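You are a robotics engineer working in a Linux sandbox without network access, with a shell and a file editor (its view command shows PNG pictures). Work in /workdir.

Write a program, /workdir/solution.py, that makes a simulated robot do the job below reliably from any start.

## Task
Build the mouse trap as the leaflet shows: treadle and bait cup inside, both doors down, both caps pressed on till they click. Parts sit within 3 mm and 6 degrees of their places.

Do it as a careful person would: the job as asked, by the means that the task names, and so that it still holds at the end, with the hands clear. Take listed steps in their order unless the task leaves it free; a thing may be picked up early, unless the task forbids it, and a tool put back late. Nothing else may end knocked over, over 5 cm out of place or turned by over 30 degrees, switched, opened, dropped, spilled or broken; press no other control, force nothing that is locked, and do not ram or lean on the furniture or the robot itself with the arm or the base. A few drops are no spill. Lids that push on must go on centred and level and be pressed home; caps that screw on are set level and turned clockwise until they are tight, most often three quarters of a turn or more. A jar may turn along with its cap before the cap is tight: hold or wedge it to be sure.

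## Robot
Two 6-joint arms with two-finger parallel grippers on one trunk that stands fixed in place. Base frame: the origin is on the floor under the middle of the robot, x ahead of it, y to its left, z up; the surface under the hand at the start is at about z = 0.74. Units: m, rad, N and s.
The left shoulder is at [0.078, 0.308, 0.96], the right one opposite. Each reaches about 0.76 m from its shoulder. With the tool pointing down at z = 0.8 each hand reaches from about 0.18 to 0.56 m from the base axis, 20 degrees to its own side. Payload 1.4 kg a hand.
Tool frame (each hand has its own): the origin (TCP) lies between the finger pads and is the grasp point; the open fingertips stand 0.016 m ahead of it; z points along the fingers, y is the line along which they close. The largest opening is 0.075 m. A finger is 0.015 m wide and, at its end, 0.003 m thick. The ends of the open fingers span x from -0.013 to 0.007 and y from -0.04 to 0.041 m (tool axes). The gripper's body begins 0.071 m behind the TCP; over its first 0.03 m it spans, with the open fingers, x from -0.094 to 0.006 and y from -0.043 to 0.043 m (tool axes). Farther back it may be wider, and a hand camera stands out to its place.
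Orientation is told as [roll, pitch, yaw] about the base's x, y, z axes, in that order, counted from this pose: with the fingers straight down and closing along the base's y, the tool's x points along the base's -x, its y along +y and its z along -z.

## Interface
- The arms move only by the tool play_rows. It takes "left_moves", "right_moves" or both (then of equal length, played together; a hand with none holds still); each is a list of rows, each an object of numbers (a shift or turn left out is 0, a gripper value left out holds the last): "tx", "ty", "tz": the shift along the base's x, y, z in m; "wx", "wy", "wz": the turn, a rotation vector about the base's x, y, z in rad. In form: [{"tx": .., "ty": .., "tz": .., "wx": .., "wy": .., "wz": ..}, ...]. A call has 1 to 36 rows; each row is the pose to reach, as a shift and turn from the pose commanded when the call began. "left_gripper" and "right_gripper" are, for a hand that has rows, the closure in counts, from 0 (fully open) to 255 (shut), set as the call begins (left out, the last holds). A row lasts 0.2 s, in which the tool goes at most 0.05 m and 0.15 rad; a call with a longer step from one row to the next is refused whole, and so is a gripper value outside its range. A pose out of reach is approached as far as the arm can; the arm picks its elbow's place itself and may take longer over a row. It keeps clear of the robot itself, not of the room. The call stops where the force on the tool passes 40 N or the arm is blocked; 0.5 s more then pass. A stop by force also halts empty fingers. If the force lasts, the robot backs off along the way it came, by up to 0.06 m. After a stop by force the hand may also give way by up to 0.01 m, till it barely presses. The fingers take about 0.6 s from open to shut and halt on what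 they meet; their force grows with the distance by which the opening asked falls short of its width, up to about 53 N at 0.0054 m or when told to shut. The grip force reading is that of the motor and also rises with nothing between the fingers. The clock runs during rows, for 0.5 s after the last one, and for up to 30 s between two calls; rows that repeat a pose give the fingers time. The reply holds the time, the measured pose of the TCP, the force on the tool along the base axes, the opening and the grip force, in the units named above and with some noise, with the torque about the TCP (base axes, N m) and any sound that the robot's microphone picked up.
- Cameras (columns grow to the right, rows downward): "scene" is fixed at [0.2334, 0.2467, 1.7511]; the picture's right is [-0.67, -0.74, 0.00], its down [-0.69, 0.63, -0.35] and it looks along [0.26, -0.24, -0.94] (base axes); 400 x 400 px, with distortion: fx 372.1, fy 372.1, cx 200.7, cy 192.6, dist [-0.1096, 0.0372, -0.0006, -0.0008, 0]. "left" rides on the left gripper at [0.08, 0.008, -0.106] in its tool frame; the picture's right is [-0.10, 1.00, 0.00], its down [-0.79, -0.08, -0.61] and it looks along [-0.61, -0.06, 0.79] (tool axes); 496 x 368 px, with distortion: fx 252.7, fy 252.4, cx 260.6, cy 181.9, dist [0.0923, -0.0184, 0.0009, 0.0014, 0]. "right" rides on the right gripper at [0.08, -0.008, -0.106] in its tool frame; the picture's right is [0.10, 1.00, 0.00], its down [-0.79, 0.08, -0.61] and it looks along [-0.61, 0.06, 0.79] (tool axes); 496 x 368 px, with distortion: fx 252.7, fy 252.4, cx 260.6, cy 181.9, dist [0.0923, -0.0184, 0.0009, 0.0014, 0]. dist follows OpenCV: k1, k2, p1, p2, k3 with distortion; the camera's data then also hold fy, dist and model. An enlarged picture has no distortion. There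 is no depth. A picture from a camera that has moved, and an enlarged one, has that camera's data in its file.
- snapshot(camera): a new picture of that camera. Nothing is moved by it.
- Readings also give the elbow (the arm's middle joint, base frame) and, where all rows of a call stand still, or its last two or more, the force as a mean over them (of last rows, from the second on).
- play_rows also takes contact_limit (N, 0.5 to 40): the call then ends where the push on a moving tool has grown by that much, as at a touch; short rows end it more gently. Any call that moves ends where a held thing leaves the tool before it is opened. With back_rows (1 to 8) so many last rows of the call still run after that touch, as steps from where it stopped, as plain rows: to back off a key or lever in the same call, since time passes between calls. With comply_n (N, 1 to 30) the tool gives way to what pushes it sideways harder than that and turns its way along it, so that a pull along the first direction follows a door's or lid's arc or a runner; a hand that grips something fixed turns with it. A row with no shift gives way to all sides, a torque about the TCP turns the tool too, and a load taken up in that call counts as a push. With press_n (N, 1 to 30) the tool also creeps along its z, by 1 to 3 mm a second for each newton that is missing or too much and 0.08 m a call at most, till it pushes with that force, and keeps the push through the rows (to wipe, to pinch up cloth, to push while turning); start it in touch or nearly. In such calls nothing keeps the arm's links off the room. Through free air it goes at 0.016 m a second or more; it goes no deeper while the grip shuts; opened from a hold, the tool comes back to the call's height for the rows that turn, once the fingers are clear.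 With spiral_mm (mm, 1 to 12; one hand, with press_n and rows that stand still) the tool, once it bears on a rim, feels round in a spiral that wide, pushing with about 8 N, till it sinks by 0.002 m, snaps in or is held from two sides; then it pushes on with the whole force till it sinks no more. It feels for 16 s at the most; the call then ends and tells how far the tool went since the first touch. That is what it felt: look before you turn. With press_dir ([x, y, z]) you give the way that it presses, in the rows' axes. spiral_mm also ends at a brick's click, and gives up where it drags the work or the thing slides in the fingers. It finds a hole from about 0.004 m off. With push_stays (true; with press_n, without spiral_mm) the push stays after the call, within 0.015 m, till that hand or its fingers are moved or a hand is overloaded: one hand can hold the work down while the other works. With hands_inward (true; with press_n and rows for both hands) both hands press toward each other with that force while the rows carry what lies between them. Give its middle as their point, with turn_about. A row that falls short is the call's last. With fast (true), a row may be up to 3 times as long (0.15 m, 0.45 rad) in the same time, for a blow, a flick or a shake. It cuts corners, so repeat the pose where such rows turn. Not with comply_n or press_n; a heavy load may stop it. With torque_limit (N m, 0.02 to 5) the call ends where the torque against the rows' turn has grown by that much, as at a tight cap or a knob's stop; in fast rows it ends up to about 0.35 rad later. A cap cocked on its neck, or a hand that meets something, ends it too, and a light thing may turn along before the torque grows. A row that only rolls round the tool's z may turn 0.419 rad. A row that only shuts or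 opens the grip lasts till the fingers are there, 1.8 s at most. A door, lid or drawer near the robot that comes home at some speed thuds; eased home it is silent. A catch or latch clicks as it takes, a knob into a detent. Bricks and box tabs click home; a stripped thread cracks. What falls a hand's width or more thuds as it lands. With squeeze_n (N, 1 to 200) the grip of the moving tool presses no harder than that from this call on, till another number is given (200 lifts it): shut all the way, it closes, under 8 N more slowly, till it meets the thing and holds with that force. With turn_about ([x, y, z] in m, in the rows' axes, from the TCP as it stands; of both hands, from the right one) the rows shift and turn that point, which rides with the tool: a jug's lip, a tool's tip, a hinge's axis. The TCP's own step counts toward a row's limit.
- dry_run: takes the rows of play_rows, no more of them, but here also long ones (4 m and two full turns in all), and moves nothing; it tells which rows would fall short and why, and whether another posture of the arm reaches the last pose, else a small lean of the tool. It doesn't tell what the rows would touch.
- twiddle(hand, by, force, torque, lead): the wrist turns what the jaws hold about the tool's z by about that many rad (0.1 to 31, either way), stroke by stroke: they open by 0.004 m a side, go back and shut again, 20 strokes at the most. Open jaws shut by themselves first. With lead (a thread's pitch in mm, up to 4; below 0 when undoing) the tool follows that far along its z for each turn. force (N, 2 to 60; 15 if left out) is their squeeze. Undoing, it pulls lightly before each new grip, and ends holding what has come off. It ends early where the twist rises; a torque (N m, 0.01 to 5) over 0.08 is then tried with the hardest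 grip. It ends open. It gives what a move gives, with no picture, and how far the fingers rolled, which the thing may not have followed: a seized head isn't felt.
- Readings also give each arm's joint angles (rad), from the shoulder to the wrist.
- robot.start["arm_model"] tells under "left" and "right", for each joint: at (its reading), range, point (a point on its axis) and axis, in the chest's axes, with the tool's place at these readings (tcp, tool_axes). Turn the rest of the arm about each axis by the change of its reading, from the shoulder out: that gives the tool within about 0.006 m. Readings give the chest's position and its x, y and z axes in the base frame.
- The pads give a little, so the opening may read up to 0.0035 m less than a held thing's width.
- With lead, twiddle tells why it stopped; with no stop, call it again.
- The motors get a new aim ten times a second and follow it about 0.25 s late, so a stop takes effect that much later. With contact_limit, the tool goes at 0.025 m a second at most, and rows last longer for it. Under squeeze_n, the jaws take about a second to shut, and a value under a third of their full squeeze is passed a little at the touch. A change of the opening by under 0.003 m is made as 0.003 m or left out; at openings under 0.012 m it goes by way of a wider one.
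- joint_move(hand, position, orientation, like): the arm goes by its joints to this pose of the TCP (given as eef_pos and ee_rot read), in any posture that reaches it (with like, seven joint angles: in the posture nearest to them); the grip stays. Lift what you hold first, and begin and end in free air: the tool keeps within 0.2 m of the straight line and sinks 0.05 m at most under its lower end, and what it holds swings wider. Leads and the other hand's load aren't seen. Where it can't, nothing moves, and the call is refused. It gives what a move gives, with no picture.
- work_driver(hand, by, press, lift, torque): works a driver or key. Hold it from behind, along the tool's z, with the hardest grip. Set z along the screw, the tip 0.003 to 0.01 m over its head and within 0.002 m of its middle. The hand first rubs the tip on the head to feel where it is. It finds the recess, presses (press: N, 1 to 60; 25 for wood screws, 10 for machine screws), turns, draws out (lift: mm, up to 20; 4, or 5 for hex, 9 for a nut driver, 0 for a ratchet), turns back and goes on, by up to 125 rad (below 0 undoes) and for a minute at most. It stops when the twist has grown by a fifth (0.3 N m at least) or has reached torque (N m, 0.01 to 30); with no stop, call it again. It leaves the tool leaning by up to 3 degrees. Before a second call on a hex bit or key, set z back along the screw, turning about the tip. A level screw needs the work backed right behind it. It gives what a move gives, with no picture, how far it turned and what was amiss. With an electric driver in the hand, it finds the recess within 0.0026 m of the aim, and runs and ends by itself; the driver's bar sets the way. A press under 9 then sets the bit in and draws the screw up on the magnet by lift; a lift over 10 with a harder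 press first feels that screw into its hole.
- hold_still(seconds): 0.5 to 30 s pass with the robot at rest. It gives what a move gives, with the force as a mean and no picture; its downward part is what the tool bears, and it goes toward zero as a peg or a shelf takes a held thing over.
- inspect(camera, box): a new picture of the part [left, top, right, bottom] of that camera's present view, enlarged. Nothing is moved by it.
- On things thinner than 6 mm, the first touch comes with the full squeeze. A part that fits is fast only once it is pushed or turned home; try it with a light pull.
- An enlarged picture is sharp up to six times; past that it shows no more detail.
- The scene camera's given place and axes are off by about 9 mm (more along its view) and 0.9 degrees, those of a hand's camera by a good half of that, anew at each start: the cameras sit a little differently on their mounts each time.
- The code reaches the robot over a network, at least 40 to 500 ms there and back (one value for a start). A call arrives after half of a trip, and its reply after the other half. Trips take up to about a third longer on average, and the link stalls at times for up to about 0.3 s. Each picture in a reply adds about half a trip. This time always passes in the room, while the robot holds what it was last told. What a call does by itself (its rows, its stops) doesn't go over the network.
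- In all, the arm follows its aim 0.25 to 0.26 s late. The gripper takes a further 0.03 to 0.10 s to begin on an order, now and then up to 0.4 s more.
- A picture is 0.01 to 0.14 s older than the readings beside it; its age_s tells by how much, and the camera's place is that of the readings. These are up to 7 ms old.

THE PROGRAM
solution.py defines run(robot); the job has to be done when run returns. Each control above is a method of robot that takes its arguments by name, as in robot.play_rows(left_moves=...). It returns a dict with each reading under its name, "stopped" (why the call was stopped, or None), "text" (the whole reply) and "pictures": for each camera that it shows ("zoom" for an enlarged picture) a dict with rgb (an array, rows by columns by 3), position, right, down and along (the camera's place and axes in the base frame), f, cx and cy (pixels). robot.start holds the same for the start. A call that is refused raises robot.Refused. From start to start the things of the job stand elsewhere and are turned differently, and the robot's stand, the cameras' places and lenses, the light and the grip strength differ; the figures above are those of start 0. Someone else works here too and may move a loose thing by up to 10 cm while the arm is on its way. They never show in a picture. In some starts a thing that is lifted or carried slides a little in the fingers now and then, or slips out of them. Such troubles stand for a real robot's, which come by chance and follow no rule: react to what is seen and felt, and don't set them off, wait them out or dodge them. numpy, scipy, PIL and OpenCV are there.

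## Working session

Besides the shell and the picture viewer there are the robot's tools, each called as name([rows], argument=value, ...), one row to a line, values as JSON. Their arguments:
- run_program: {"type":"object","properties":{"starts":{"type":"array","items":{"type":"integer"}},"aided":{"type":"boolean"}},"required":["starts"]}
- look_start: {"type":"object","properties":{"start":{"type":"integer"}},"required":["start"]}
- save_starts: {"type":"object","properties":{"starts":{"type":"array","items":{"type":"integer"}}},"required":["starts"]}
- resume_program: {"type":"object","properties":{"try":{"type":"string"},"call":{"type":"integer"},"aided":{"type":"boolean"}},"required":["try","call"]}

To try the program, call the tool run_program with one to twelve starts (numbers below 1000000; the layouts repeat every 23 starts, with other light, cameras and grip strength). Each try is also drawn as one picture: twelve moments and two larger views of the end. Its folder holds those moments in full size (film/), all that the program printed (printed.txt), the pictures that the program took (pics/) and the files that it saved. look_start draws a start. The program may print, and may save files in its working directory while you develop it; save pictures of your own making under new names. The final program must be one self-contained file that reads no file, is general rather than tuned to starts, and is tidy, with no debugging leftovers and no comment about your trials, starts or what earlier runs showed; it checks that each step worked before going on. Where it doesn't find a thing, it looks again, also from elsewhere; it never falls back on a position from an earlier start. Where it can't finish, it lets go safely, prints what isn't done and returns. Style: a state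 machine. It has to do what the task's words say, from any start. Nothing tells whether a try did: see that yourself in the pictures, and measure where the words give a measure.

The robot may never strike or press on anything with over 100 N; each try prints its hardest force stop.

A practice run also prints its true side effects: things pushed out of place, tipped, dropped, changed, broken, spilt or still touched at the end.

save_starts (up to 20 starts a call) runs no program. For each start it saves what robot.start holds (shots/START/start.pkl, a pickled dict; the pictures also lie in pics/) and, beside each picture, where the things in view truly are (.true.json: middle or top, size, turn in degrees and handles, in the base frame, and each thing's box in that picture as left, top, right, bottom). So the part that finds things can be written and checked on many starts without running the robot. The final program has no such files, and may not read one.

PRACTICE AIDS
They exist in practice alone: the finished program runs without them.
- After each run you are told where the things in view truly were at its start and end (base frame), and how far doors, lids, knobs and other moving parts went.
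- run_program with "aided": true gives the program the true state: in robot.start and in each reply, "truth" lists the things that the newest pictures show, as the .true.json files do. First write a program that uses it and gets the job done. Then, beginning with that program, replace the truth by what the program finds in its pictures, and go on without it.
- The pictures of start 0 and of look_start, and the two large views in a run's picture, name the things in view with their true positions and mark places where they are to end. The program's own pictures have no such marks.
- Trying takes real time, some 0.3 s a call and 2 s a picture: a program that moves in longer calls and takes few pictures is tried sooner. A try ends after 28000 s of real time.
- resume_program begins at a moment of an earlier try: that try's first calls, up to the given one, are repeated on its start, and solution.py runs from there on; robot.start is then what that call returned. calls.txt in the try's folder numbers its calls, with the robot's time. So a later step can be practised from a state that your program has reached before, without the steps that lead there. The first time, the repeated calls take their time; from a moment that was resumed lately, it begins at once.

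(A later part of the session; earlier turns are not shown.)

```bash
cd /workdir; cat src/j_job.py
```

```text
# ---------------------------------------------------------------- the state machine

MOST_TROUBLES, MOST_PLANS, MOST_SEARCHES = 14, 60, 3
# Where a part is tried, in mm away from the camera and aside, each time that it has caught on something.
PROBES = [(0, 0), (0, 0), (1.2, 0), (-1.2, 0), (0, 0), (0, 1), (0, -1), (2.4, 0), (-2.4, 0), (0, 0)]
PRESSES, FIRM, LIGHT = (3, 7, 11, 15, 21, 28), 11, 3
HEADINGS = {"left": (0, 0.5, 1.0), "right": (0, 0.5)}


def square(middle, dx, dy):
    """The corners of a patch of the table."""
    return np.array([(middle[0] + x, middle[1] + y, TABLE_Z) for x in (-dx, dx) for y in (-dy, dy)])


def offset(shape, A, B):
    """How far the lower corners of a shape lie apart at two poses: sideways at most, and in height on average."""
    foot = shape.hull[shape.hull[:, 2] < shape.low[2] + 3 * MM]
    if np.ptp(foot, axis=0).max() < 0.03:
        foot = foot.mean(0, keepdims=True)
    d = apply(A, foot) - apply(B, foot)
    return np.linalg.norm(d[:, :2], axis=1).max(), d[:, 2].mean()


class Job:
    """Each state is a method that returns the next state. A state that cannot go on raises Trouble.

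    pick and place are the holds of the present move, and busy is the one of them that is being worked on.
    exit is the way on which the load leaves where it is, and goal is its seat as the hand's camera sees it.
    """

    def __init__(self, robot):
        self.robot, self.world = robot, World()
        self.calibration = Calibration(View(robot.start["pictures"]["scene"]).T)
        self.hands = [Hand(robot, name, self.calibration) for name in SIDE]
        self.eyes = Eyes(robot, self.world, self.hands, self.calibration)
        self.planner = Planner(self.world, self.hands)
        self.pick = self.place = self.busy = self.goal = self.exit = None
        self.troubles = self.jams = self.plans = self.reroutes = self.searches = 0
        self.calibrated, self.pressed = False, set()

    def run(self):
        state = self.locate
        while state:
            try:
                state = state()
            except (Trouble, self.robot.Refused) as trouble:
                print(f"{state.__name__}: {trouble}")
                self.troubles += 1
                state = self.recover if self.troubles <= MOST_TROUBLES else self.give_up

    # ------------------------------------------------------------ moves that several states share

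    def other(self, hand):
        return self.hands[hand is self.hands[0]]

    def route(self, hand, start, goal):
        way = self.world.route(hand, start, goal, self.other(hand))
        if way is None:
            raise Trouble("there is no clear way")
        return way

    def travel(self, hand, goal):
        hand.travel(self.route(hand, hand.joints(), goal), 0.04)

    def way_out(self, hand):
        """Joint angles that take the hand, with what it holds, up above all that stands on the table."""
        height = SAFE_Z + 0.02 - min(lowest(shape, hand.tool() @ at) for shape, at in hand.bodies())
        if height < 0.005:
            return [hand.joints()]
        ways = (way_up(hand, hand.tool(), share * height, height, 0) for share in (0.9, 0.6, 0.3, 0.1))
        return next(filter(None, ways), [hand.joints() + 0.4 * (resting(0) - hand.joints()) * [0, 1, 1, 1, 0, 0]])

    def back_off(self, hand):
        if np.abs(self.way_out(hand)[-1] - hand.joints()).max() > 0.001:
            hand.relax()
            hand.travel(self.way_out(hand), 0.008)

    def bring(self, place, way_out):
        """Takes the load from here, by the way out, to above its place, as low as the things under it allow."""
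        hand = place.hand
        way = [*way_out, *self.route(hand, way_out[-1], place.upper[-1]), *([] if place.seat else place.way[:-6:-1])]
        hand.travel(self.world.lowered(hand, way), 0.022)

    def park(self, hand, posture=None):
        if posture is None:
            posture = self.world.parking(hand.name)
        if np.abs(hand.joints() - posture).max() < 0.12:
            return
        if self.world.board:
            self.travel(hand, posture)
        else:
            hand.travel([posture], 0.04)

    def scene_views(self):
        """Views of the scene camera, the arms standing each time where they hide least of what is not yet seen."""
        eye = self.calibration.scene()[:3, 3]
        x, y = np.mgrid[0.2:0.72:0.03, -0.5:0.55:0.03].reshape(2, -1)
        rays = unit(np.c_[x, y, np.full(len(x), TABLE_Z)] - eye)
        for _ in range(3):
            unseen = np.zeros(len(rays), bool)
            for hand in sorted(self.hands, key=lambda hand: -np.abs(hand.joints() - REST)[1:].sum()):
                centres = balls(hand.name, np.array([resting(heading) for heading in HEADINGS[hand.name]]))
                hidden = (np.linalg.norm(np.cross(centres[:, :, None] - eye, rays), axis=-1) < RADII[:, None] + 0.03).any(1)
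                best = np.argmin(hidden.sum(1))
                self.park(hand, resting(HEADINGS[hand.name][best]))
                unseen |= hidden[best]
            yield self.eyes.scene_view()
            rays = rays[unseen]

    def lookouts(self, hand, points, count):
        """Takes the hand to postures from which its camera sees these points, and yields it at each."""
        self.park(self.other(hand))
        for q in self.planner.viewpoints(hand, points, count, self.other(hand)):
            self.travel(hand, q)
            yield hand

    def nearest_first(self, point):
        return sorted(self.hands, key=lambda hand: np.linalg.norm(arm_base(hand.name) - point))

    def board_lookouts(self, count):
        board = self.world.board
        for hand in self.nearest_first(board.T[:3, 3]):
            yield from self.lookouts(hand, apply(board.T, board.shape.corners[0]), count)

    def hand_views(self):
        """Views of the hands' cameras over all of the table."""
        for hand in self.hands:
            for x, y in (0.35, 0.12), (0.6, 0.12), (0.55, 0.4), (0.28, 0.45):
                for _ in self.lookouts(hand, square((x, y * SIDE[hand.name]), 0.1, 0.15), 1):
                    yield self.eyes.hand_view(hand)

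    def hunting_grounds(self, lost):
        """Where a lost part may be: where it was last, and where the scene camera shows its colour."""
        world, kind = self.world, lost.kind
        grounds = [] if lost.T is None else [apply(lost.T, lost.shape.middle)]
        yield from grounds
        for view, camera in self.scene_views():
            sight = Sight(view, camera, world.table, world.of(LEAFLET, BOARD, *PARTS))
            for place, _ in sight.spots(kind, sight.evidence(kind, kind.look.gloss / 2))[:2]:
                if all(np.linalg.norm((place - other)[:2]) > 0.06 for other in grounds):
                    grounds.append(place)
                    yield place

    def unconfirmed(self, seats):
        """Those of the filled seats whose parts the hands' cameras do not show in them."""
        lookouts = self.board_lookouts(2)
        while seats and (hand := next(lookouts, None)):
            seats = [seat for seat in seats if not self.eyes.sees_seated(hand, seat, self.world.built[seat])]
        return seats

    def astray(self):
        """Whether the load has slid in the fingers, or its seat has moved, too far for the planned way."""
        place = self.place
        slid, turned = gap(PAD, place.hand.hold @ place.grip.G @ PAD)
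        moved, swung = gap(self.world.board.T @ place.local, place.T) if place.seat else (0, 0)
        return slid > 5 * MM or turned > 6 * DEG or moved > 12 * MM or swung > 8 * DEG

    def sight_goal(self, free=True):
        """Measures the held thing and the board, and from them where the thing has to go."""
        hand = self.place.hand
        seen = self.eyes.measure_board(hand, [hand.picture(), self.eyes.measure_held(hand)], learn=free)
        if seen is None:
            raise Trouble("the board is not seen")
        if free and hand.load.quality < 0.3:
            raise Trouble(f"the {hand.load.kind.name} is not seen in the fingers")
        hand.reckon(seen @ self.place.local @ inv(self.goal), free)
        self.goal = seen @ self.place.local

    def off_goal(self):
        hand = self.place.hand
        return offset(hand.load.shape, hand.tool() @ hand.hold, self.goal)

    # ------------------------------------------------------------ getting to know the table

    def locate(self):
        self.world.forget(self.world.board or Thing(BOARD, None))
        self.world.board = None
        for view, camera in self.scene_views():
            self.eyes.find_leaflet(view, camera)
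            if (self.world.board or self.eyes.find_board(view, camera)) and self.world.of(LEAFLET):
                return self.calibrate
        raise Trouble("the board or the leaflet is not found")

    def calibrate(self):
        board = self.world.board
        for hand in self.hands:
            self.park(self.other(hand))
            for k, width in enumerate((OPEN, 0.05, 0.025)):
                hand.grip(width)
                self.eyes.measure_fingers(hand, 3 if k else 50)
            good = 0
            for _ in self.lookouts(hand, apply(board.T, board.shape.corners[0]), 9):
                view = hand.picture(apply(board.T, board.shape.hull), 20 if good > 1 else 60)
                good += self.eyes.measure_board(hand, [view], 0.1) is not None
                if good == 5:
                    break
            if good < 3:
                raise Trouble("the hand's camera does not find the board")
            self.eyes.settle_flip(hand)
        self.calibrated = True
        self.world.table.start_anew()
        view, camera = next(self.scene_views())
        self.eyes.find_leaflet(view, camera)
        self.eyes.take_stock(view, camera)
        return self.survey

    def survey(self):
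        """Looks for the missing parts, standing on the table. Those that are not found may have fallen."""
        for views in self.scene_views(), self.hand_views():
            while self.world.missing() and (lookout := next(views, None)):
                self.eyes.take_stock(*lookout)
        if self.world.missing():
            self.world.ghosts, self.world.lost = [], [Thing(kind, None) for kind in self.world.missing()]
        return self.plan

    def hunt(self):
        """Looks for a part that may have fallen."""
        world = self.world
        lost = world.lost.pop(0)
        kind, seats = lost.kind, [seat for seat in world.open_seats() if seat.kind is lost.kind]
        for ground in self.hunting_grounds(lost):
            for hand in self.nearest_first(ground):
                sights = [self.eyes.close_sight(hand, kind) for _ in self.lookouts(hand, square(ground, 0.07, 0.07), 3)]
                sights = [sight for sight in sights if sight.wood is not None]
                likely = [world.board.T @ seat.T @ R for seat in seats for R in kind.turns[:2]]
                T = Hunt(kind, sights, world.of(LEAFLET, BOARD, *PARTS)).search(ground, likely) if len(sights) > 1 else None
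                if T is not None:
                    local = inv(world.board.T) @ T
                    seat = next((seat for seat in seats if seat.takes(local)), None)
                    if seat and (kind is not CAP or seat in self.pressed):
                        world.build_in(seat, local)
                    else:
                        world.add(kind, kind.at_rest(T))
                    return self.plan
        self.searches += 1
        if self.searches == MOST_SEARCHES:
            print(f"The {kind.name} is nowhere to be seen.")
            return self.give_up
        return self.plan

    def find_board(self):
        """After a trouble: makes sure where the board and the loose parts are."""
        loads = [hand.load for hand in self.hands if hand.load]
        if self.world.board in loads:
            return self.reroute
        for view, camera in self.scene_views():
            if self.eyes.find_board(view, camera):
                break
        self.eyes.audit(view, camera, [thing for thing in self.world.of(*PARTS) if thing not in loads])
        self.calibration.loosen_board(3 * MM)
        if loads:
            return self.reroute
        if not any(self.eyes.measure_board(hand, [hand.picture()], 0.05) is not None for hand in self.board_lookouts(2)):
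            raise Trouble("the board is not seen")
        return self.verify

    def verify(self):
        """Looks over the parts that are built in, as long as the tunnel does not shut them in."""
        if not any(seat.kind is TUNNEL for seat in self.world.built):
            for seat in self.unconfirmed(list(self.world.built)):
                self.world.reopen(seat)
        return self.plan

    # ------------------------------------------------------------ moving one thing

    def plan(self):
        if not self.world.open_seats():
            return self.review
        if self.world.lost:
            return self.hunt
        if self.world.missing():
            return self.survey
        self.plans += 1
        move = self.plans < MOST_PLANS and self.planner.next_move()
        if not move:
            print(f"There is no way to fetch the {self.world.open_seats()[0].kind.name}.")
            return self.give_up
        self.pick, self.place = move
        return self.approach

    def approach(self):
        pick, hand, thing = self.pick, self.pick.hand, self.pick.thing
        self.busy, self.reroutes = pick, 0
        self.world.move(thing, pick.T)
        self.park(self.other(hand))
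        hand.grip(pick.opening)
        self.travel(hand, pick.way[-1])
        if thing is self.world.board:
            if self.eyes.measure_board(hand, [hand.picture()], 0.1) is None:
                return self.find_board
        elif not self.eyes.find_again(hand, thing):
            self.world.miss(thing)
            return self.plan
        distance, angle = gap(thing.T, pick.T)
        if distance > 8 * MM or angle > 10 * DEG or self.world.missing():
            return self.plan
        return self.grasp

    def grasp(self):
        pick, hand, thing = self.pick, self.pick.hand, self.pick.thing
        above, goal, via = shift(z=pick.rise), thing.T @ pick.grip.G, pick.upper[::-1]
        for _ in range(4):
            hand.settle(above @ goal, via)
            seen, via = self.eyes.measure_loose(hand, thing), []
            if seen is None or gap(thing.T, pick.T)[0] > 12 * MM or gap(thing.T, pick.T)[1] > 15 * DEG:
                return self.withdraw
            hand.reckon(seen @ pick.grip.G @ inv(goal))
            goal = seen @ pick.grip.G
            if gap(hand.tool(), above @ goal)[0] < 2 * MM:
                break
        if hand.descend(goal) > 3 * MM:
            raise Trouble(f"the fingers do not get down to the {thing.kind.name}")
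        hand.grip(0, thing.kind.squeeze)
        if not max(pick.grip.width - 4.5 * MM, pick.grip.width / 3) < hand.width < pick.grip.width + 4 * MM:
            hand.grip(pick.opening)
            raise Trouble(f"the fingers do not hold the {thing.kind.name} as they should")
        slip = log6(inv(hand.tool() @ PAD) @ goal @ PAD) * [1, 0, 1, 0, 1, 0]
        hand.take(thing, PAD @ exp6(slip) @ inv(PAD) @ inv(pick.grip.after.G))
        self.busy, self.jams = self.place, 0
        if thing.kind is CAP and self.place.seat and gap(thing.T, self.place.T)[0] < 7 * MM:
            self.goal = thing.kind.like(self.place.T, thing.T)
            self.place.local = inv(self.world.board.T) @ self.goal
            return self.press
        return self.lift

    def withdraw(self):
        self.planner.failed.append(self.pick)
        self.pick.hand.travel(self.pick.upper, 0.02)
        return self.plan

    def lift(self):
        pick, hand = self.pick, self.pick.hand
        hand.rise(pick.rise)
        self.eyes.measure_held(hand)
        self.exit = pick.upper
        return self.carry

    def reroute(self):
        """Plans anew for the thing in the fingers. If that has happened often, the thing is put down."""
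        pick, seat = self.pick, (self.place.onward or self.place).seat
        self.eyes.measure_held(pick.hand)
        self.exit = self.way_out(pick.hand)
        self.reroutes += 1
        place = self.reroutes < 6 and self.planner.reroute(pick, seat if self.reroutes < 3 else None)
        if not place:
            print(f"There is no place for the {pick.thing.kind.name}.")
            return self.give_up
        self.busy = self.place = place
        self.jams = 0
        return self.carry

    def carry(self):
        place, hand = self.place, self.place.hand
        if self.astray():
            return self.reroute
        self.bring(place, self.exit)
        if not place.seat:
            return self.set_down
        if self.eyes.measure_board(hand, [hand.picture()], 0.1) is None:
            raise Trouble("the board is not seen")
        self.eyes.measure_held(hand)
        if self.astray():
            return self.reroute
        self.goal = self.world.board.T @ place.local
        hand.settle(shift(z=place.rise - 0.005) @ self.goal @ inv(hand.hold), place.upper[::-1])
        self.sight_goal()
        return self.line_up

    def set_down(self):
        place, hand = self.place, self.place.hand
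        hand.settle(shift(z=place.rise) @ place.T @ inv(hand.hold))
        hand.reckon(np.eye(4))
        self.eyes.measure_held(hand)
        if self.astray():
            return self.reroute
        if place.swung:
            return self.pivot
        hand.descend(shift(z=-12 * MM) @ place.T @ inv(hand.hold))
        return self.release

    def pivot(self):
        """Swings a door in the lightly shut fingers, its foot on the table, till it lies along them."""
        place, swung, hand = self.place, self.place.swung, self.place.hand
        start = place.T @ inv(hand.hold)
        sweep = (swung.T @ swung.grip.G - place.T @ place.grip.G)[:3, 3]
        hand.descend(shift(z=3 * MM) @ start)
        hand.grip(0, LIGHT)
        way = [shift(*sweep * [share, share, (share + 3 * share ** 2) / 4]) @ start for share in np.linspace(0, 1, 7)]
        hand.go(hand.steps([hand.solve(T) for T in way + way[-1:] * 2], STEP))
        hand.grip(0)
        hand.take(place.thing, inv(way[-1]) @ swung.T)
        hand.trust(hand.hold, 2, 3)
        self.pick, self.place, self.busy = swung, place.onward, place.onward
        return self.lift

    def line_up(self):
        place, hand = self.place, self.place.hand
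        for _ in range(5):
            if self.astray():
                return self.reroute
            hand.settle(shift(z=place.seat.gate) @ self.goal @ inv(hand.hold))
            self.sight_goal()
            if hand.looks >= 3 and self.off_goal()[0] < 1.5 * MM:
                break
        return self.insert

    def insert(self):
        place, hand = self.place, self.place.hand
        away = unit((self.goal - hand.camera())[:3, 3] * [1, 1, 0])
        farther, aside = np.array(PROBES[self.jams]) * MM
        down = (2 if place.seat.kind is CAP else -3) * MM
        hand.descend(shift(*(farther * away + aside * np.cross(Z, away) + down * Z)) @ self.goal @ inv(hand.hold))
        self.sight_goal(free=False)
        height = self.off_goal()[1]
        if place.seat.kind is CAP and height < 7 * MM:
            return self.press
        if height < 2.5 * MM:
            return self.release
        return self.unjam

    def unjam(self):
        place, hand = self.place, self.place.hand
        self.jams += 1
        if self.jams == len(PROBES):
            raise Trouble(f"the {place.seat.kind.name} does not go into its place")
        hand.relax()
        hand.rise((self.goal @ inv(hand.hold) - hand.aimed())[2, 3] + place.seat.gate + 3 * MM)
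        hand.trust(hand.hold, 0.6, 0.5)
        self.calibration.loosen_board(MM)
        return self.line_up

    def press(self):
        """Pushes a cap on, harder and harder, till it clicks."""
        hand = self.place.hand
        for force in PRESSES:
            if not hand.press(self.goal @ inv(hand.hold), force) or "snap" in hand.heard and force >= FIRM:
                break
        hand.relax()
        if "snap" not in hand.heard:
            self.sight_goal(free=False)
            if self.off_goal()[1] > 1.2 * MM:
                return self.unjam
        self.pressed.add(self.place.seat)
        return self.release

    def release(self):
        place, hand, thing, world = self.place, self.place.hand, self.place.thing, self.world
        hand.relax()
        thing.T, hand.load, self.busy = hand.tool() @ hand.hold, None, None
        standing = thing.kind.stands(place.T) and thing.T[2, 2] > 0.95
        if standing:
            thing.T = thing.kind.levelled(thing.T)
        if thing is world.board:
            self.planner.board_moves += 1
            self.calibration.set_board(BOARD.levelled(thing.T), 4 * MM)
        elif not standing or thing.kind is DOOR:
            world.lose(thing)
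        hand.grip(place.opening)
        if place.clear is not None:
            hand.glide(hand.aimed() @ place.clear)
        if place.seat:
            hand.rise(0.03)
            return self.check
        hand.rise(place.rise, place.upper)
        if thing is world.board:
            if self.eyes.measure_board(hand, [hand.picture()], 0.03) is None:
                return self.find_board
            return self.verify
        if thing in world.things and not self.eyes.find_again(hand, thing):
            world.lose(thing)
        return self.plan

    def check(self):
        place, hand, world = self.place, self.place.hand, self.world
        self.calibration.loosen_board(0.3 * MM)
        seated = self.eyes.sees_seated(hand, place.seat, place.local)
        if seated:
            world.lost.remove(place.thing)
            world.build_in(place.seat, place.local)
        hand.rise(place.rise - 0.03, place.upper)
        if not seated:
            raise Trouble(f"the {place.seat.kind.name} is not seen in its place")
        return self.verify if [seat.kind for seat in world.open_seats()[:1]] == [TUNNEL] else self.plan

    # ------------------------------------------------------------ troubles and ending

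    def recover(self):
        for hand in self.hands:
            if hand.dropped():
                thing, hand.load, self.busy = hand.load, None, None
                thing.T = hand.tool() @ hand.hold
                if thing is self.world.board:
                    thing.T = BOARD.levelled(thing.T)
                    self.calibration.set_board(thing.T, 0.02)
                else:
                    self.world.lose(thing)
            self.back_off(hand)
        if self.busy:
            self.planner.failed.append(self.busy)
            self.busy = None
        return self.find_board if self.calibrated else self.locate

    def review(self):
        amiss = self.unconfirmed([seat for seat in self.world.built if seat.kind not in (TREADLE, CUP)])
        for hand in self.hands:
            with suppress(Trouble, self.robot.Refused):
                self.park(hand)
        print("Not seen in place at the last look: " + ", ".join(seat.kind.name for seat in amiss) if amiss
              else "The trap is built.")

    def give_up(self):
        """Puts down what is held, takes the hands away and tells what is left to do."""
        for hand in self.hands:
            if hand.load and not hand.dropped():
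                with suppress(Trouble, self.robot.Refused):
                    hand.relax()
                    self.bring(self.planner.reroute(self.pick, None) or self.pick, self.way_out(hand))
                with suppress(Trouble, self.robot.Refused):
                    hand.descend(shift(z=-0.012) @ laid(hand.load.shape, hand.tool() @ hand.hold) @ inv(hand.hold))
            with suppress(Trouble, self.robot.Refused):
                opening, hand.load = hand.width + 0.015 * bool(hand.load), None
                hand.relax()
                hand.grip(opening)
                self.back_off(hand)
        print("Not built in:", ", ".join(seat.kind.name for seat in self.world.open_seats()) or "nothing")


def run(robot):
    Job(robot).run()
```

```bash
cd /workdir; cat src/e_kinds.py src/g_world.py; cat dev/x_drag.py
```

```text
# ---------------------------------------------------------------- the things of the job

LEANS = (-36, -15, 0, 12, 24, 36, 46, 54, 62)
HALF_TURN = turn(2, np.pi)


class Grip:
    """A way to hold a spot of that width. G is the tool's pose in the thing's frame; cost tells how awkward it is.

    after is the grip that it becomes when the closing fingers turn the thing into line with them.
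    """

    def __init__(self, G, width, cost=0.0, after=None):
        self.G, self.width, self.cost, self.after = G, width, cost, after or self


def grips(point, yaws, width, cost=0.0, leans=LEANS):
    """Grips from above. point is (x, y, height of the fingertips); lengths in mm, angles in degrees."""
    found = []
    for yaw in yaws:
        for lean in leans:
            G = tool_pose(np.array(point) * MM, yaw * DEG, lean * DEG) @ inv(PAD)
            tips = apply(G, gripper_shape(0).corners[0])[:, 2].min()
            found.append(Grip(shift(z=point[2] * MM - tips) @ G, width * MM, cost + ((lean - 8) / 40) ** 2))
    return found


def skewed(straight, tilts=(), twists=(), follows=True):
    """These grips and, for more reach, the same tilted sideways or twisted about the upright by so many degrees."""
    found = list(straight)
    for grip in straight:
        frame = flat(*(grip.G @ PAD)[:3, 3], np.arctan2(-grip.G[0, 1], grip.G[1, 1]))
        for axis, angle in [(0, tilt) for tilt in tilts] + [(2, twist) for twist in twists]:
            found += [Grip(frame @ turn(axis, sign * angle * DEG) @ inv(frame) @ grip.G, grip.width,
                           grip.cost + 0.8 + angle / 30, grip if follows or axis else None) for sign in (-1, 1)]
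    return found


def pinched(kind, T):
    """Grips from above on a fallen thing, each across an axis that is about level."""
    up, found = T[2, :3], []
    for point, axis, width in kind.pinches:
        axis = unit(np.cross(Z, up)) if kind.round and axis is Y and abs(up[2]) < 0.97 else axis
        for y in (axis, -axis) if abs(axis @ up) < 0.6 else ():
            x = unit(np.cross(y, up))
            for lean in (-36, -31, -24, -12, 5, 24, 36, 43, 49):
                G = pose(np.c_[x, y, np.cross(x, y)], np.array(point) * MM) @ tool_pose((0, 0, 0), 0, lean * DEG) @ inv(PAD)
                sunk = max(TABLE_Z + 1.5 * MM - lowest(gripper_shape((width + 20) * MM, False), T @ G), 0)
                if sunk < 8 * MM:
                    found.append(Grip(shift(*sunk * up) @ G, width * MM, 80 * sunk + 2 * (axis @ up) ** 2))
    return found


@lru_cache(maxsize=None)
def snug(shape, grip, way):
    """The least opening at which the gripper comes off a thing that it holds by this grip, going that way."""
    poses = [shift(*np.multiply(way, distance)) @ grip.G for distance in (0, 0.007, 0.016)]
    for opening in np.arange(grip.width + 2 * MM, OPEN, 3 * MM):
        if all(apart(gripper_shape(opening), G, shape, np.eye(4), -0.5 * MM) for G in poses):
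            return opening - 2 * MM
    return np.inf


class Look:
    """Redness, blueness and lightness against the table's, their spread, and the solids that have this colour.

    A highlight takes the colour up to the share gloss of the way to white.
    """

    def __init__(self, colour, spread, gloss=0.0, solids=slice(None)):
        self.colour, self.spread, self.gloss, self.solids = np.float32(colour), np.float32(spread), gloss, solids


class Kind:
    """A sort of thing. It is the same folds times in a turn, and its origin rests that many mm above the table.

    holds are its grips when it stands. pinches, each a point, an axis and a width in mm, serve when it has fallen.
    """

    def __init__(self, name, shape, folds=1, look=None, holds=(), pinches=(), rest=0.0, squeeze=200, berth=4.0):
        self.name, self.shape, self.folds, self.look, self.grips, self.pinches = name, shape, folds, look, holds, pinches
        self.rest, self.squeeze, self.berth = TABLE_Z + rest * MM, squeeze, berth * MM
        self.turns, self.round = turn(2, np.arange(folds) * 2 * np.pi / folds), folds > 2
        self.patch = shape.corners[look.solids] if look else None

    def stands(self, T):
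        return T[2, 2] > 0.985 and abs(T[2, 3] - self.rest) < 5 * MM

    def levelled(self, T):
        return flat(*T[:2, 3], self.rest, yaw_of(T))

    def at_rest(self, T):
        """A measured pose without the errors that the table rules out."""
        if self.stands(T):
            return self.levelled(T)
        return laid(self.shape, T) if lowest(self.shape, T) < TABLE_Z + 3 * MM else T

    def like(self, T, other):
        """Pose T in the like turn that is nearest to another pose."""
        return min(T @ self.turns, key=lambda turned: gap(turned, other)[1])


FRAME = Kind("robot's frame", frame_shape(), berth=11)
RACK = Kind("door rack", rack_shape())
LEAFLET = Kind("leaflet", leaflet_shape(), 1, Look((-0.2, 0.22, 0.6), (0.06, 0.1, 0.25), 0, slice(1)), berth=15)
BOARD = Kind("board", board_shape(), 1, Look((-0.08, -0.03, 0.44), (0.06, 0.09, 0.15), 0.5, slice(1)),
             [grip for y in (-POST_Y, POST_Y) for grip in grips((0, y, 42), range(0, 360, 30), 6, 0, (5, 30, 50))],
             rest=BOARD_TOP, berth=2.5)
DOOR = Kind("door", door_shape(), 2, Look((0.72, 0.1, -0.15), (0.2, 0.2, 0.35), 0.4, slice(1, 2)),
            grips((0, 0, 86), [90], 12, 0.9) + grips((0, 0, 89.7), [0], 39.2),
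            [((0, 0, 99), Y, 39.2), ((0, 0, 76), Y, 62), ((0, 0, 50), Y, 62)], rest=6)
GUIDE = Kind("guide", guide_shape(), 2, Look((-0.8, -0.13, -0.5), (0.13, 0.15, 0.3), 0.8),
             skewed(grips((0, 0, 57), [90], 16) + grips((0, -22, 57), [90], 16, 0.5, LEANS[-3:]), [12], [25, 40]),
             [((0, -31.3, 40), Y, 10.2), ((0, 31.3, 40), Y, 10.2), ((0, 0, 68), X, 16)])
TREADLE = Kind("treadle", treadle_shape(), 1, Look((-0.09, -0.7, 0.3), (0.1, 0.22, 0.3), 0.4, slice(2)),
               skewed(grips((1, 0, 10), [0, 180], 4) + grips((1, 0, 17), [0, 180], 4, 0.3, LEANS[-3:]), [], [25])
               + grips((1, 0, 10), [90, 270], 22, 0.3) + grips((1, 0, 17), [90, 270], 22, 0.6, LEANS[-3:]),
               [((0, 0, 4.7), X, 52), ((0, 0, 4.7), Y, 38)])
CUP = Kind("cup", cup_shape(), 24, Look((-0.5, 0.7, -0.4), (0.16, 0.18, 0.35), 0.4),
           grips((0, 0, 10), [0], 24), [((0, 0, 14), Y, 24), ((0, 0, 12), Z, 24)], squeeze=20)
TUNNEL = Kind("tunnel", tunnel_shape(), 2, Look((-0.19, 0.19, 0.04), (0.07, 0.08, 0.2), 0.3),
              skewed([grip for x in (-52, -35, -18, 18, 35) for grip in grips((x, 0, 36), [0], 56, (x / 60) ** 2)], [9, 17]),
              [((x, 0, 35), Y, 56) for x in (-50, 0, 50)])
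HANDLE = Kind("handle", handle_shape(), 2, Look((-0.25, 0.26, 0.25), (0.07, 0.09, 0.25), 1, slice(1)),
              skewed(grips((0, 0, 21), [90], 12.9), [20, 35, 50], [25], follows=False) + grips((0, 0, 13), [0], 47.9, 0.6),
              [((0, 0, 22), Y, 47.9), ((0, 0, 32), Z, 12.9)])
CAP = Kind("cap", cap_shape(), 24, Look((-0.17, 0.19, -0.8), (0.08, 0.1, 0.3), 0.3),
           grips((0, 0, 2.5), [0], 15), [((0, 0, 11), Y, 15), ((0, 0, 8), Z, 16)])
PARTS = DOOR, GUIDE, TREADLE, CUP, TUNNEL, HANDLE, CAP


class Seat:
    """A part's place on the board, in mm. The part is lined up gate mm above it, just clear of what it meets."""

    def __init__(self, kind, place, gate):
        self.kind, self.T, self.gate = kind, shift(*np.array(place) * MM), gate * MM

    def takes(self, local):
        """Whether a part at this pose on the board sits in the seat."""
        middle = shift(*self.kind.shape.points.mean(0))
        distance, angle = gap(local @ middle, self.kind.like(self.T, local) @ middle)
        return distance < 3 * MM and (np.arccos(min(local[2, 2], 1)) if self.kind.round else angle) < 5 * DEG


LEAFLET_STEPS = ([Seat(TREADLE, (FORK_X - AXLE_X, 0, 0), 12.5), Seat(CUP, (RING_X, 0, 0), 10.5)]
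                 + [Seat(GUIDE, (x, 0, 0), 14.5) for x in (-GUIDE_X, GUIDE_X)]
                 + [Seat(TUNNEL, (0, 0, 0), GUIDE_TOP + 3.5)]
                 + [Seat(DOOR, (x, 0, 0), GUIDE_TOP + 3.5) for x in (-GUIDE_X, GUIDE_X)]
                 + [Seat(HANDLE, (0, 0, TUNNEL_TOP), POST_TOP - TUNNEL_TOP + 3.5)]
                 + [Seat(CAP, (0, y, TUNNEL_TOP + PLATE_TOP), 13.5) for y in (-POST_Y, POST_Y)])
TRAP = Kind("trap", joined([(BOARD.shape, np.eye(4))] + [(seat.kind.shape, seat.T) for seat in LEAFLET_STEPS]), berth=8)


class Thing:
    """A thing at world pose T. stand is the rack that holds it, and quality tells how well it last fitted."""

    def __init__(self, kind, T):
        self.kind, self.shape, self.T, self.stand, self.quality = kind, kind.shape, T, None, 0.0

    def fallen(self):
        return self.T[2, 2] < 0.87


# ---------------------------------------------------------------- what stands where

SAFE_Z = TABLE_Z + 0.11
TUCKED = np.array([0, -0.15, 1.75, 1.2, 0, 0])
BARE_HAND = [(gripper_shape(OPEN), np.eye(4))]


def resting(heading):
    return np.r_[heading, REST[1:]]


def clears_table(gripper, T):
    """Whether the fingers are above the table, and the camera well above it."""
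    return lowest(gripper, T) > TABLE_Z + MM and apply(T, gripper.corners[-1])[:, 2].min() > TABLE_Z + 0.008


def arms_apart(name, q, other, other_q):
    distances = np.linalg.norm(balls(name, q)[..., None, :] - balls(other, other_q), axis=-1)
    return (distances - RADII - RADII[:, None]).min() > 0.025


class World:
    """The table and all that is known to stand on it.

    built maps each filled seat to its part's pose on the board, whose shape takes the part in. lost are parts that
    may have fallen, at their last known poses. missed are sightings that proved false, and ghosts did so twice.
    """

    def __init__(self):
        self.table, self.frame, self.board = Table(), Thing(FRAME, np.eye(4)), None
        self.things, self.built, self.lost, self.missed, self.ghosts = [self.frame], {}, [], [], []

    def of(self, *kinds):
        return [thing for thing in self.things if thing.kind in kinds]

    def open_seats(self):
        return [seat for seat in LEAFLET_STEPS if seat not in self.built]

    def missing(self):
        """The kinds of the parts that are still needed and not found, once for each part."""
        wanted = [seat.kind for seat in self.open_seats()]
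        return [kind for kind in PARTS for _ in range(wanted.count(kind) - len(self.of(kind)))]

    def add(self, kind, T):
        thing = Thing(kind, T)
        self.things.append(thing)
        if kind is DOOR and kind.stands(T):
            thing.stand = self.add(RACK, T)
        if kind in PARTS:
            self.table.include(T[:2, 3] + 0.08 * unit(T[:2, 3]))
        return thing

    def move(self, thing, T):
        for one in filter(None, (thing, thing.stand)):
            one.T = T

    def forget(self, thing):
        self.things = [one for one in self.things if one not in (thing, thing.stand)]

    def lose(self, thing):
        self.forget(thing)
        self.lost.append(thing)

    def miss(self, thing):
        """Takes in that a part is not where it was seen."""
        if not thing.kind.stands(thing.T):
            return self.lose(thing)
        self.forget(thing)
        again = any(one.kind is thing.kind and gap(one.T, thing.T)[0] < 0.015 for one in self.missed)
        (self.ghosts if again else self.missed).append(thing)

    def assembly(self, without=None):
        parts = [(seat.kind.shape, T) for seat, T in self.built.items() if seat is not without]
        return joined([(BOARD.shape, np.eye(4))] + parts)

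    def build_in(self, seat, local):
        self.built[seat] = seat.kind.like(seat.T, local)
        self.board.shape = self.assembly()

    def reopen(self, seat):
        self.lose(Thing(seat.kind, self.board.T @ self.built.pop(seat)))
        self.board.shape = self.assembly()

    def in_way(self, name, q, bodies, skip=(), margin=0.0, wall=0.02):
        """The things that the arm at q comes too near to. bodies are (shape, pose in the tool frame), gripper first.

        The table and the walls count as the robot's frame, which cannot be moved either.
        """
        tool, centres, radii = forward(name, q), balls(name, q)[:ARM_BALLS], RADII[:ARM_BALLS] + margin
        bodies = [(shape, tool @ at) for shape, at in bodies]
        corners = np.vstack([apply(T, shape.hull) for shape, T in bodies])
        if (corners[:, 2].min() < TABLE_Z + margin or apply(tool, bodies[0][0].corners[-1])[:, 2].min() < TABLE_Z + 0.008
                or self.table.inside(corners)[1].min() < wall + margin or (self.table.inside(centres)[1] < radii).any()):
            return [self.frame]
        things = [thing for thing in self.things if thing not in skip]
        middles = np.array([thing.T[:3, :3] @ thing.shape.middle + thing.T[:3, 3] for thing in things])[:, None]
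        reach = np.array([thing.shape.size / 2 + thing.kind.berth + margin for thing in things])
        by_hand = np.linalg.norm(middles - corners, axis=2).min(1) < reach + 0.05
        by_arm = (np.linalg.norm(middles - centres, axis=2) - radii).min(1) < reach
        return [thing for thing, hand_near, arm_near in zip(things, by_hand, by_arm) if (
            hand_near and any(not apart(shape, T, thing.shape, thing.T, margin + thing.kind.berth) for shape, T in bodies)
            or arm_near and thing is not self.frame and (thing.shape.distance(apply(inv(thing.T), centres)) < radii).any())]

    def parking(self, name):
        """The posture in which an arm waits: drawn in, and turned as far outward as the walls allow."""
        postures = map(resting, np.linspace(-0.7, 0.5, 7))
        return next((q for q in postures if not self.in_way(name, q, BARE_HAND, margin=0.025)), resting(0))

    def route(self, hand, start, goal, other):
        """Joint angles to pass on a clear way from start to goal, or None."""
        name, bodies = hand.name, hand.bodies()
        skip, floor = [hand.load], SAFE_Z + 0.04 if self.missing() else SAFE_Z - 0.025
        ends = forward(name, np.array([start, goal]))
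        floor = min([floor] + [lowest(shape, T @ at) - 0.005 for shape, at in bodies for T in ends])
        close = set(self.in_way(name, start, bodies, skip))

        def clear(q, margin):
            T = forward(name, q)
            gone, left = np.linalg.norm(T[:3, 3] - ends[:, :3, 3], axis=1)
            hit = set(self.in_way(name, q, bodies, skip, min(margin, 0.2 * min(gone, left) - 0.003), 0.012))
            return (min(lowest(shape, T @ at) for shape, at in bodies) > floor
                    and arms_apart(name, q, other.name, other.joints()) and not (hit - close if gone < 0.06 else hit))

        raised = [inverse(name, shift(z=z) @ ends) for z in (0.025, 0.06)]
        tucked = [[q + share * (TUCKED - q) * [0, 1, 1, 1, 0, 0] for q in (start, goal)] for share in (0.1, 0.2, 0.4, 0.7, 1)]
        ways = [[*via, goal] for via in [[]] + [via for via in raised if hand.allows(via).all()] + tucked]
        for margin in 0.016, 0.002:
            for way in ways:
                if all(clear(q, margin) for a, b in zip([start] + way, way)
                       for q in np.linspace(a, b, int((np.abs(b - a) * [2, 2, 2, 1, 1, 0.6]).max() / 0.1) + 2)[1:]):
                    return way
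        return None

    def lowered(self, hand, way):
        """The same way with the load only just above what stands under it, so that it cannot fall far."""
        tools, bodies = forward(hand.name, np.array(hand.steps(way, 0.02, hand.joints()))), hand.bodies()
        floors = tools[:, 2, 3].copy()
        for k, T in enumerate(tools[1:-1], 1):
            for q in inverse(hand.name, np.array([shift(z=-depth) @ T for depth in np.arange(0.01, 0.2, 0.01)])):
                if not hand.allows(q) or self.in_way(hand.name, q, bodies, [hand.load], 0.014):
                    break
                floors[k] -= 0.01
        rows = np.arange(len(tools))
        ramps = floors - 0.02 * np.maximum(np.abs(rows[:, None] - rows) - 1, 0)
        tools[:, 2, 3] = np.minimum(tools[:, 2, 3], ramps.max(1))
        return inverse(hand.name, tools)

    def on_board(self, thing):
        return not apart(thing.shape, thing.T, TRAP.shape, self.board.T, 2 * MM)

    def room(self, shape, poses, others):
        """How far a shape at each of these poses stays from the others and from the table's edges, seen from above."""
        cell, corner = 0.004, np.array([-0.1, -1.0])
        cells = np.dstack(np.mgrid[:325, :500]) * cell + corner
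        free = np.uint8(np.minimum(*self.table.inside(cells)) > 0.01)
        for other in others:
            for corners in other.shape.corners:
                ij = np.int32(np.rint((apply(other.T, corners)[:, :2] - corner) / cell))
                cv2.fillConvexPoly(free, cv2.convexHull(ij[:, ::-1].copy()), 0)
        distance = cv2.distanceTransform(free, cv2.DIST_L2, 5) * cell
        counts = ((shape.high - shape.low) / 0.02).astype(int) + 2
        points = np.stack(np.meshgrid(*map(np.linspace, shape.low, shape.high, counts))).reshape(3, -1)
        ij = np.rint((poses[:, :2, :3] @ points + poses[:, :2, 3:] - corner[:, None]) / cell).astype(int)
        return distance[ij[:, 0].clip(0, 324), ij[:, 1].clip(0, 499)].min(1)

def run(robot):
    side = 'right'
    st = dict(robot.start); st['pictures'] = {n: robot.snapshot(camera=n)["pictures"][n] for n in SIDE}
    robot.start = st
    h = Hand(robot, side, Calibration(np.eye(4))); ims = []
    def say(tag):
        p = robot.snapshot(camera='scene')
        t = [(np.round(t['centre'], 3).tolist(), round(t['yaw'])) for t in p.get('truth', []) if 'door' in t['name'] and 'guide' not in t['name']][-1:]
        r = robot.hold_still(seconds=0.5)
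        print(tag, h.tool()[:3, 3].round(3), r['right_ft_force'], t)
        ims.append(robot.snapshot(camera=side)['pictures'][side]['rgb'][::-1, ::-1, ::-1])
    h.grip(0.05); h.rise(0.05); h.grip(0); say('up')
    P = lambda x, y, z, lean=25: tool_pose((0.452 + x, -0.332 + y, 0.74 + z), 0, lean * DEG) @ shift(z=-0.0164)
    h.travel([h.solve(P(0, 0, 0.06)), h.solve(P(0, 0, 0.03))], 0.02); say('over')
    left = h.descend(P(0, 0, -0.01)); z = h.aimed()[2, 3] - P(0, 0, 0)[2, 3]; say('touch %.4f %.4f' % (left, z))
    z += 0.002
    for x, y in (0, -0.04), (0, -0.09), (-0.06, -0.09), (0, -0.12):
        h.glide(P(x, y, z)); say('drag')
    h.rise(0.06); say('end')
    cv2.imwrite('a.png', np.vstack([np.hstack(ims[2:5]), np.hstack(ims[5:8])]))
```

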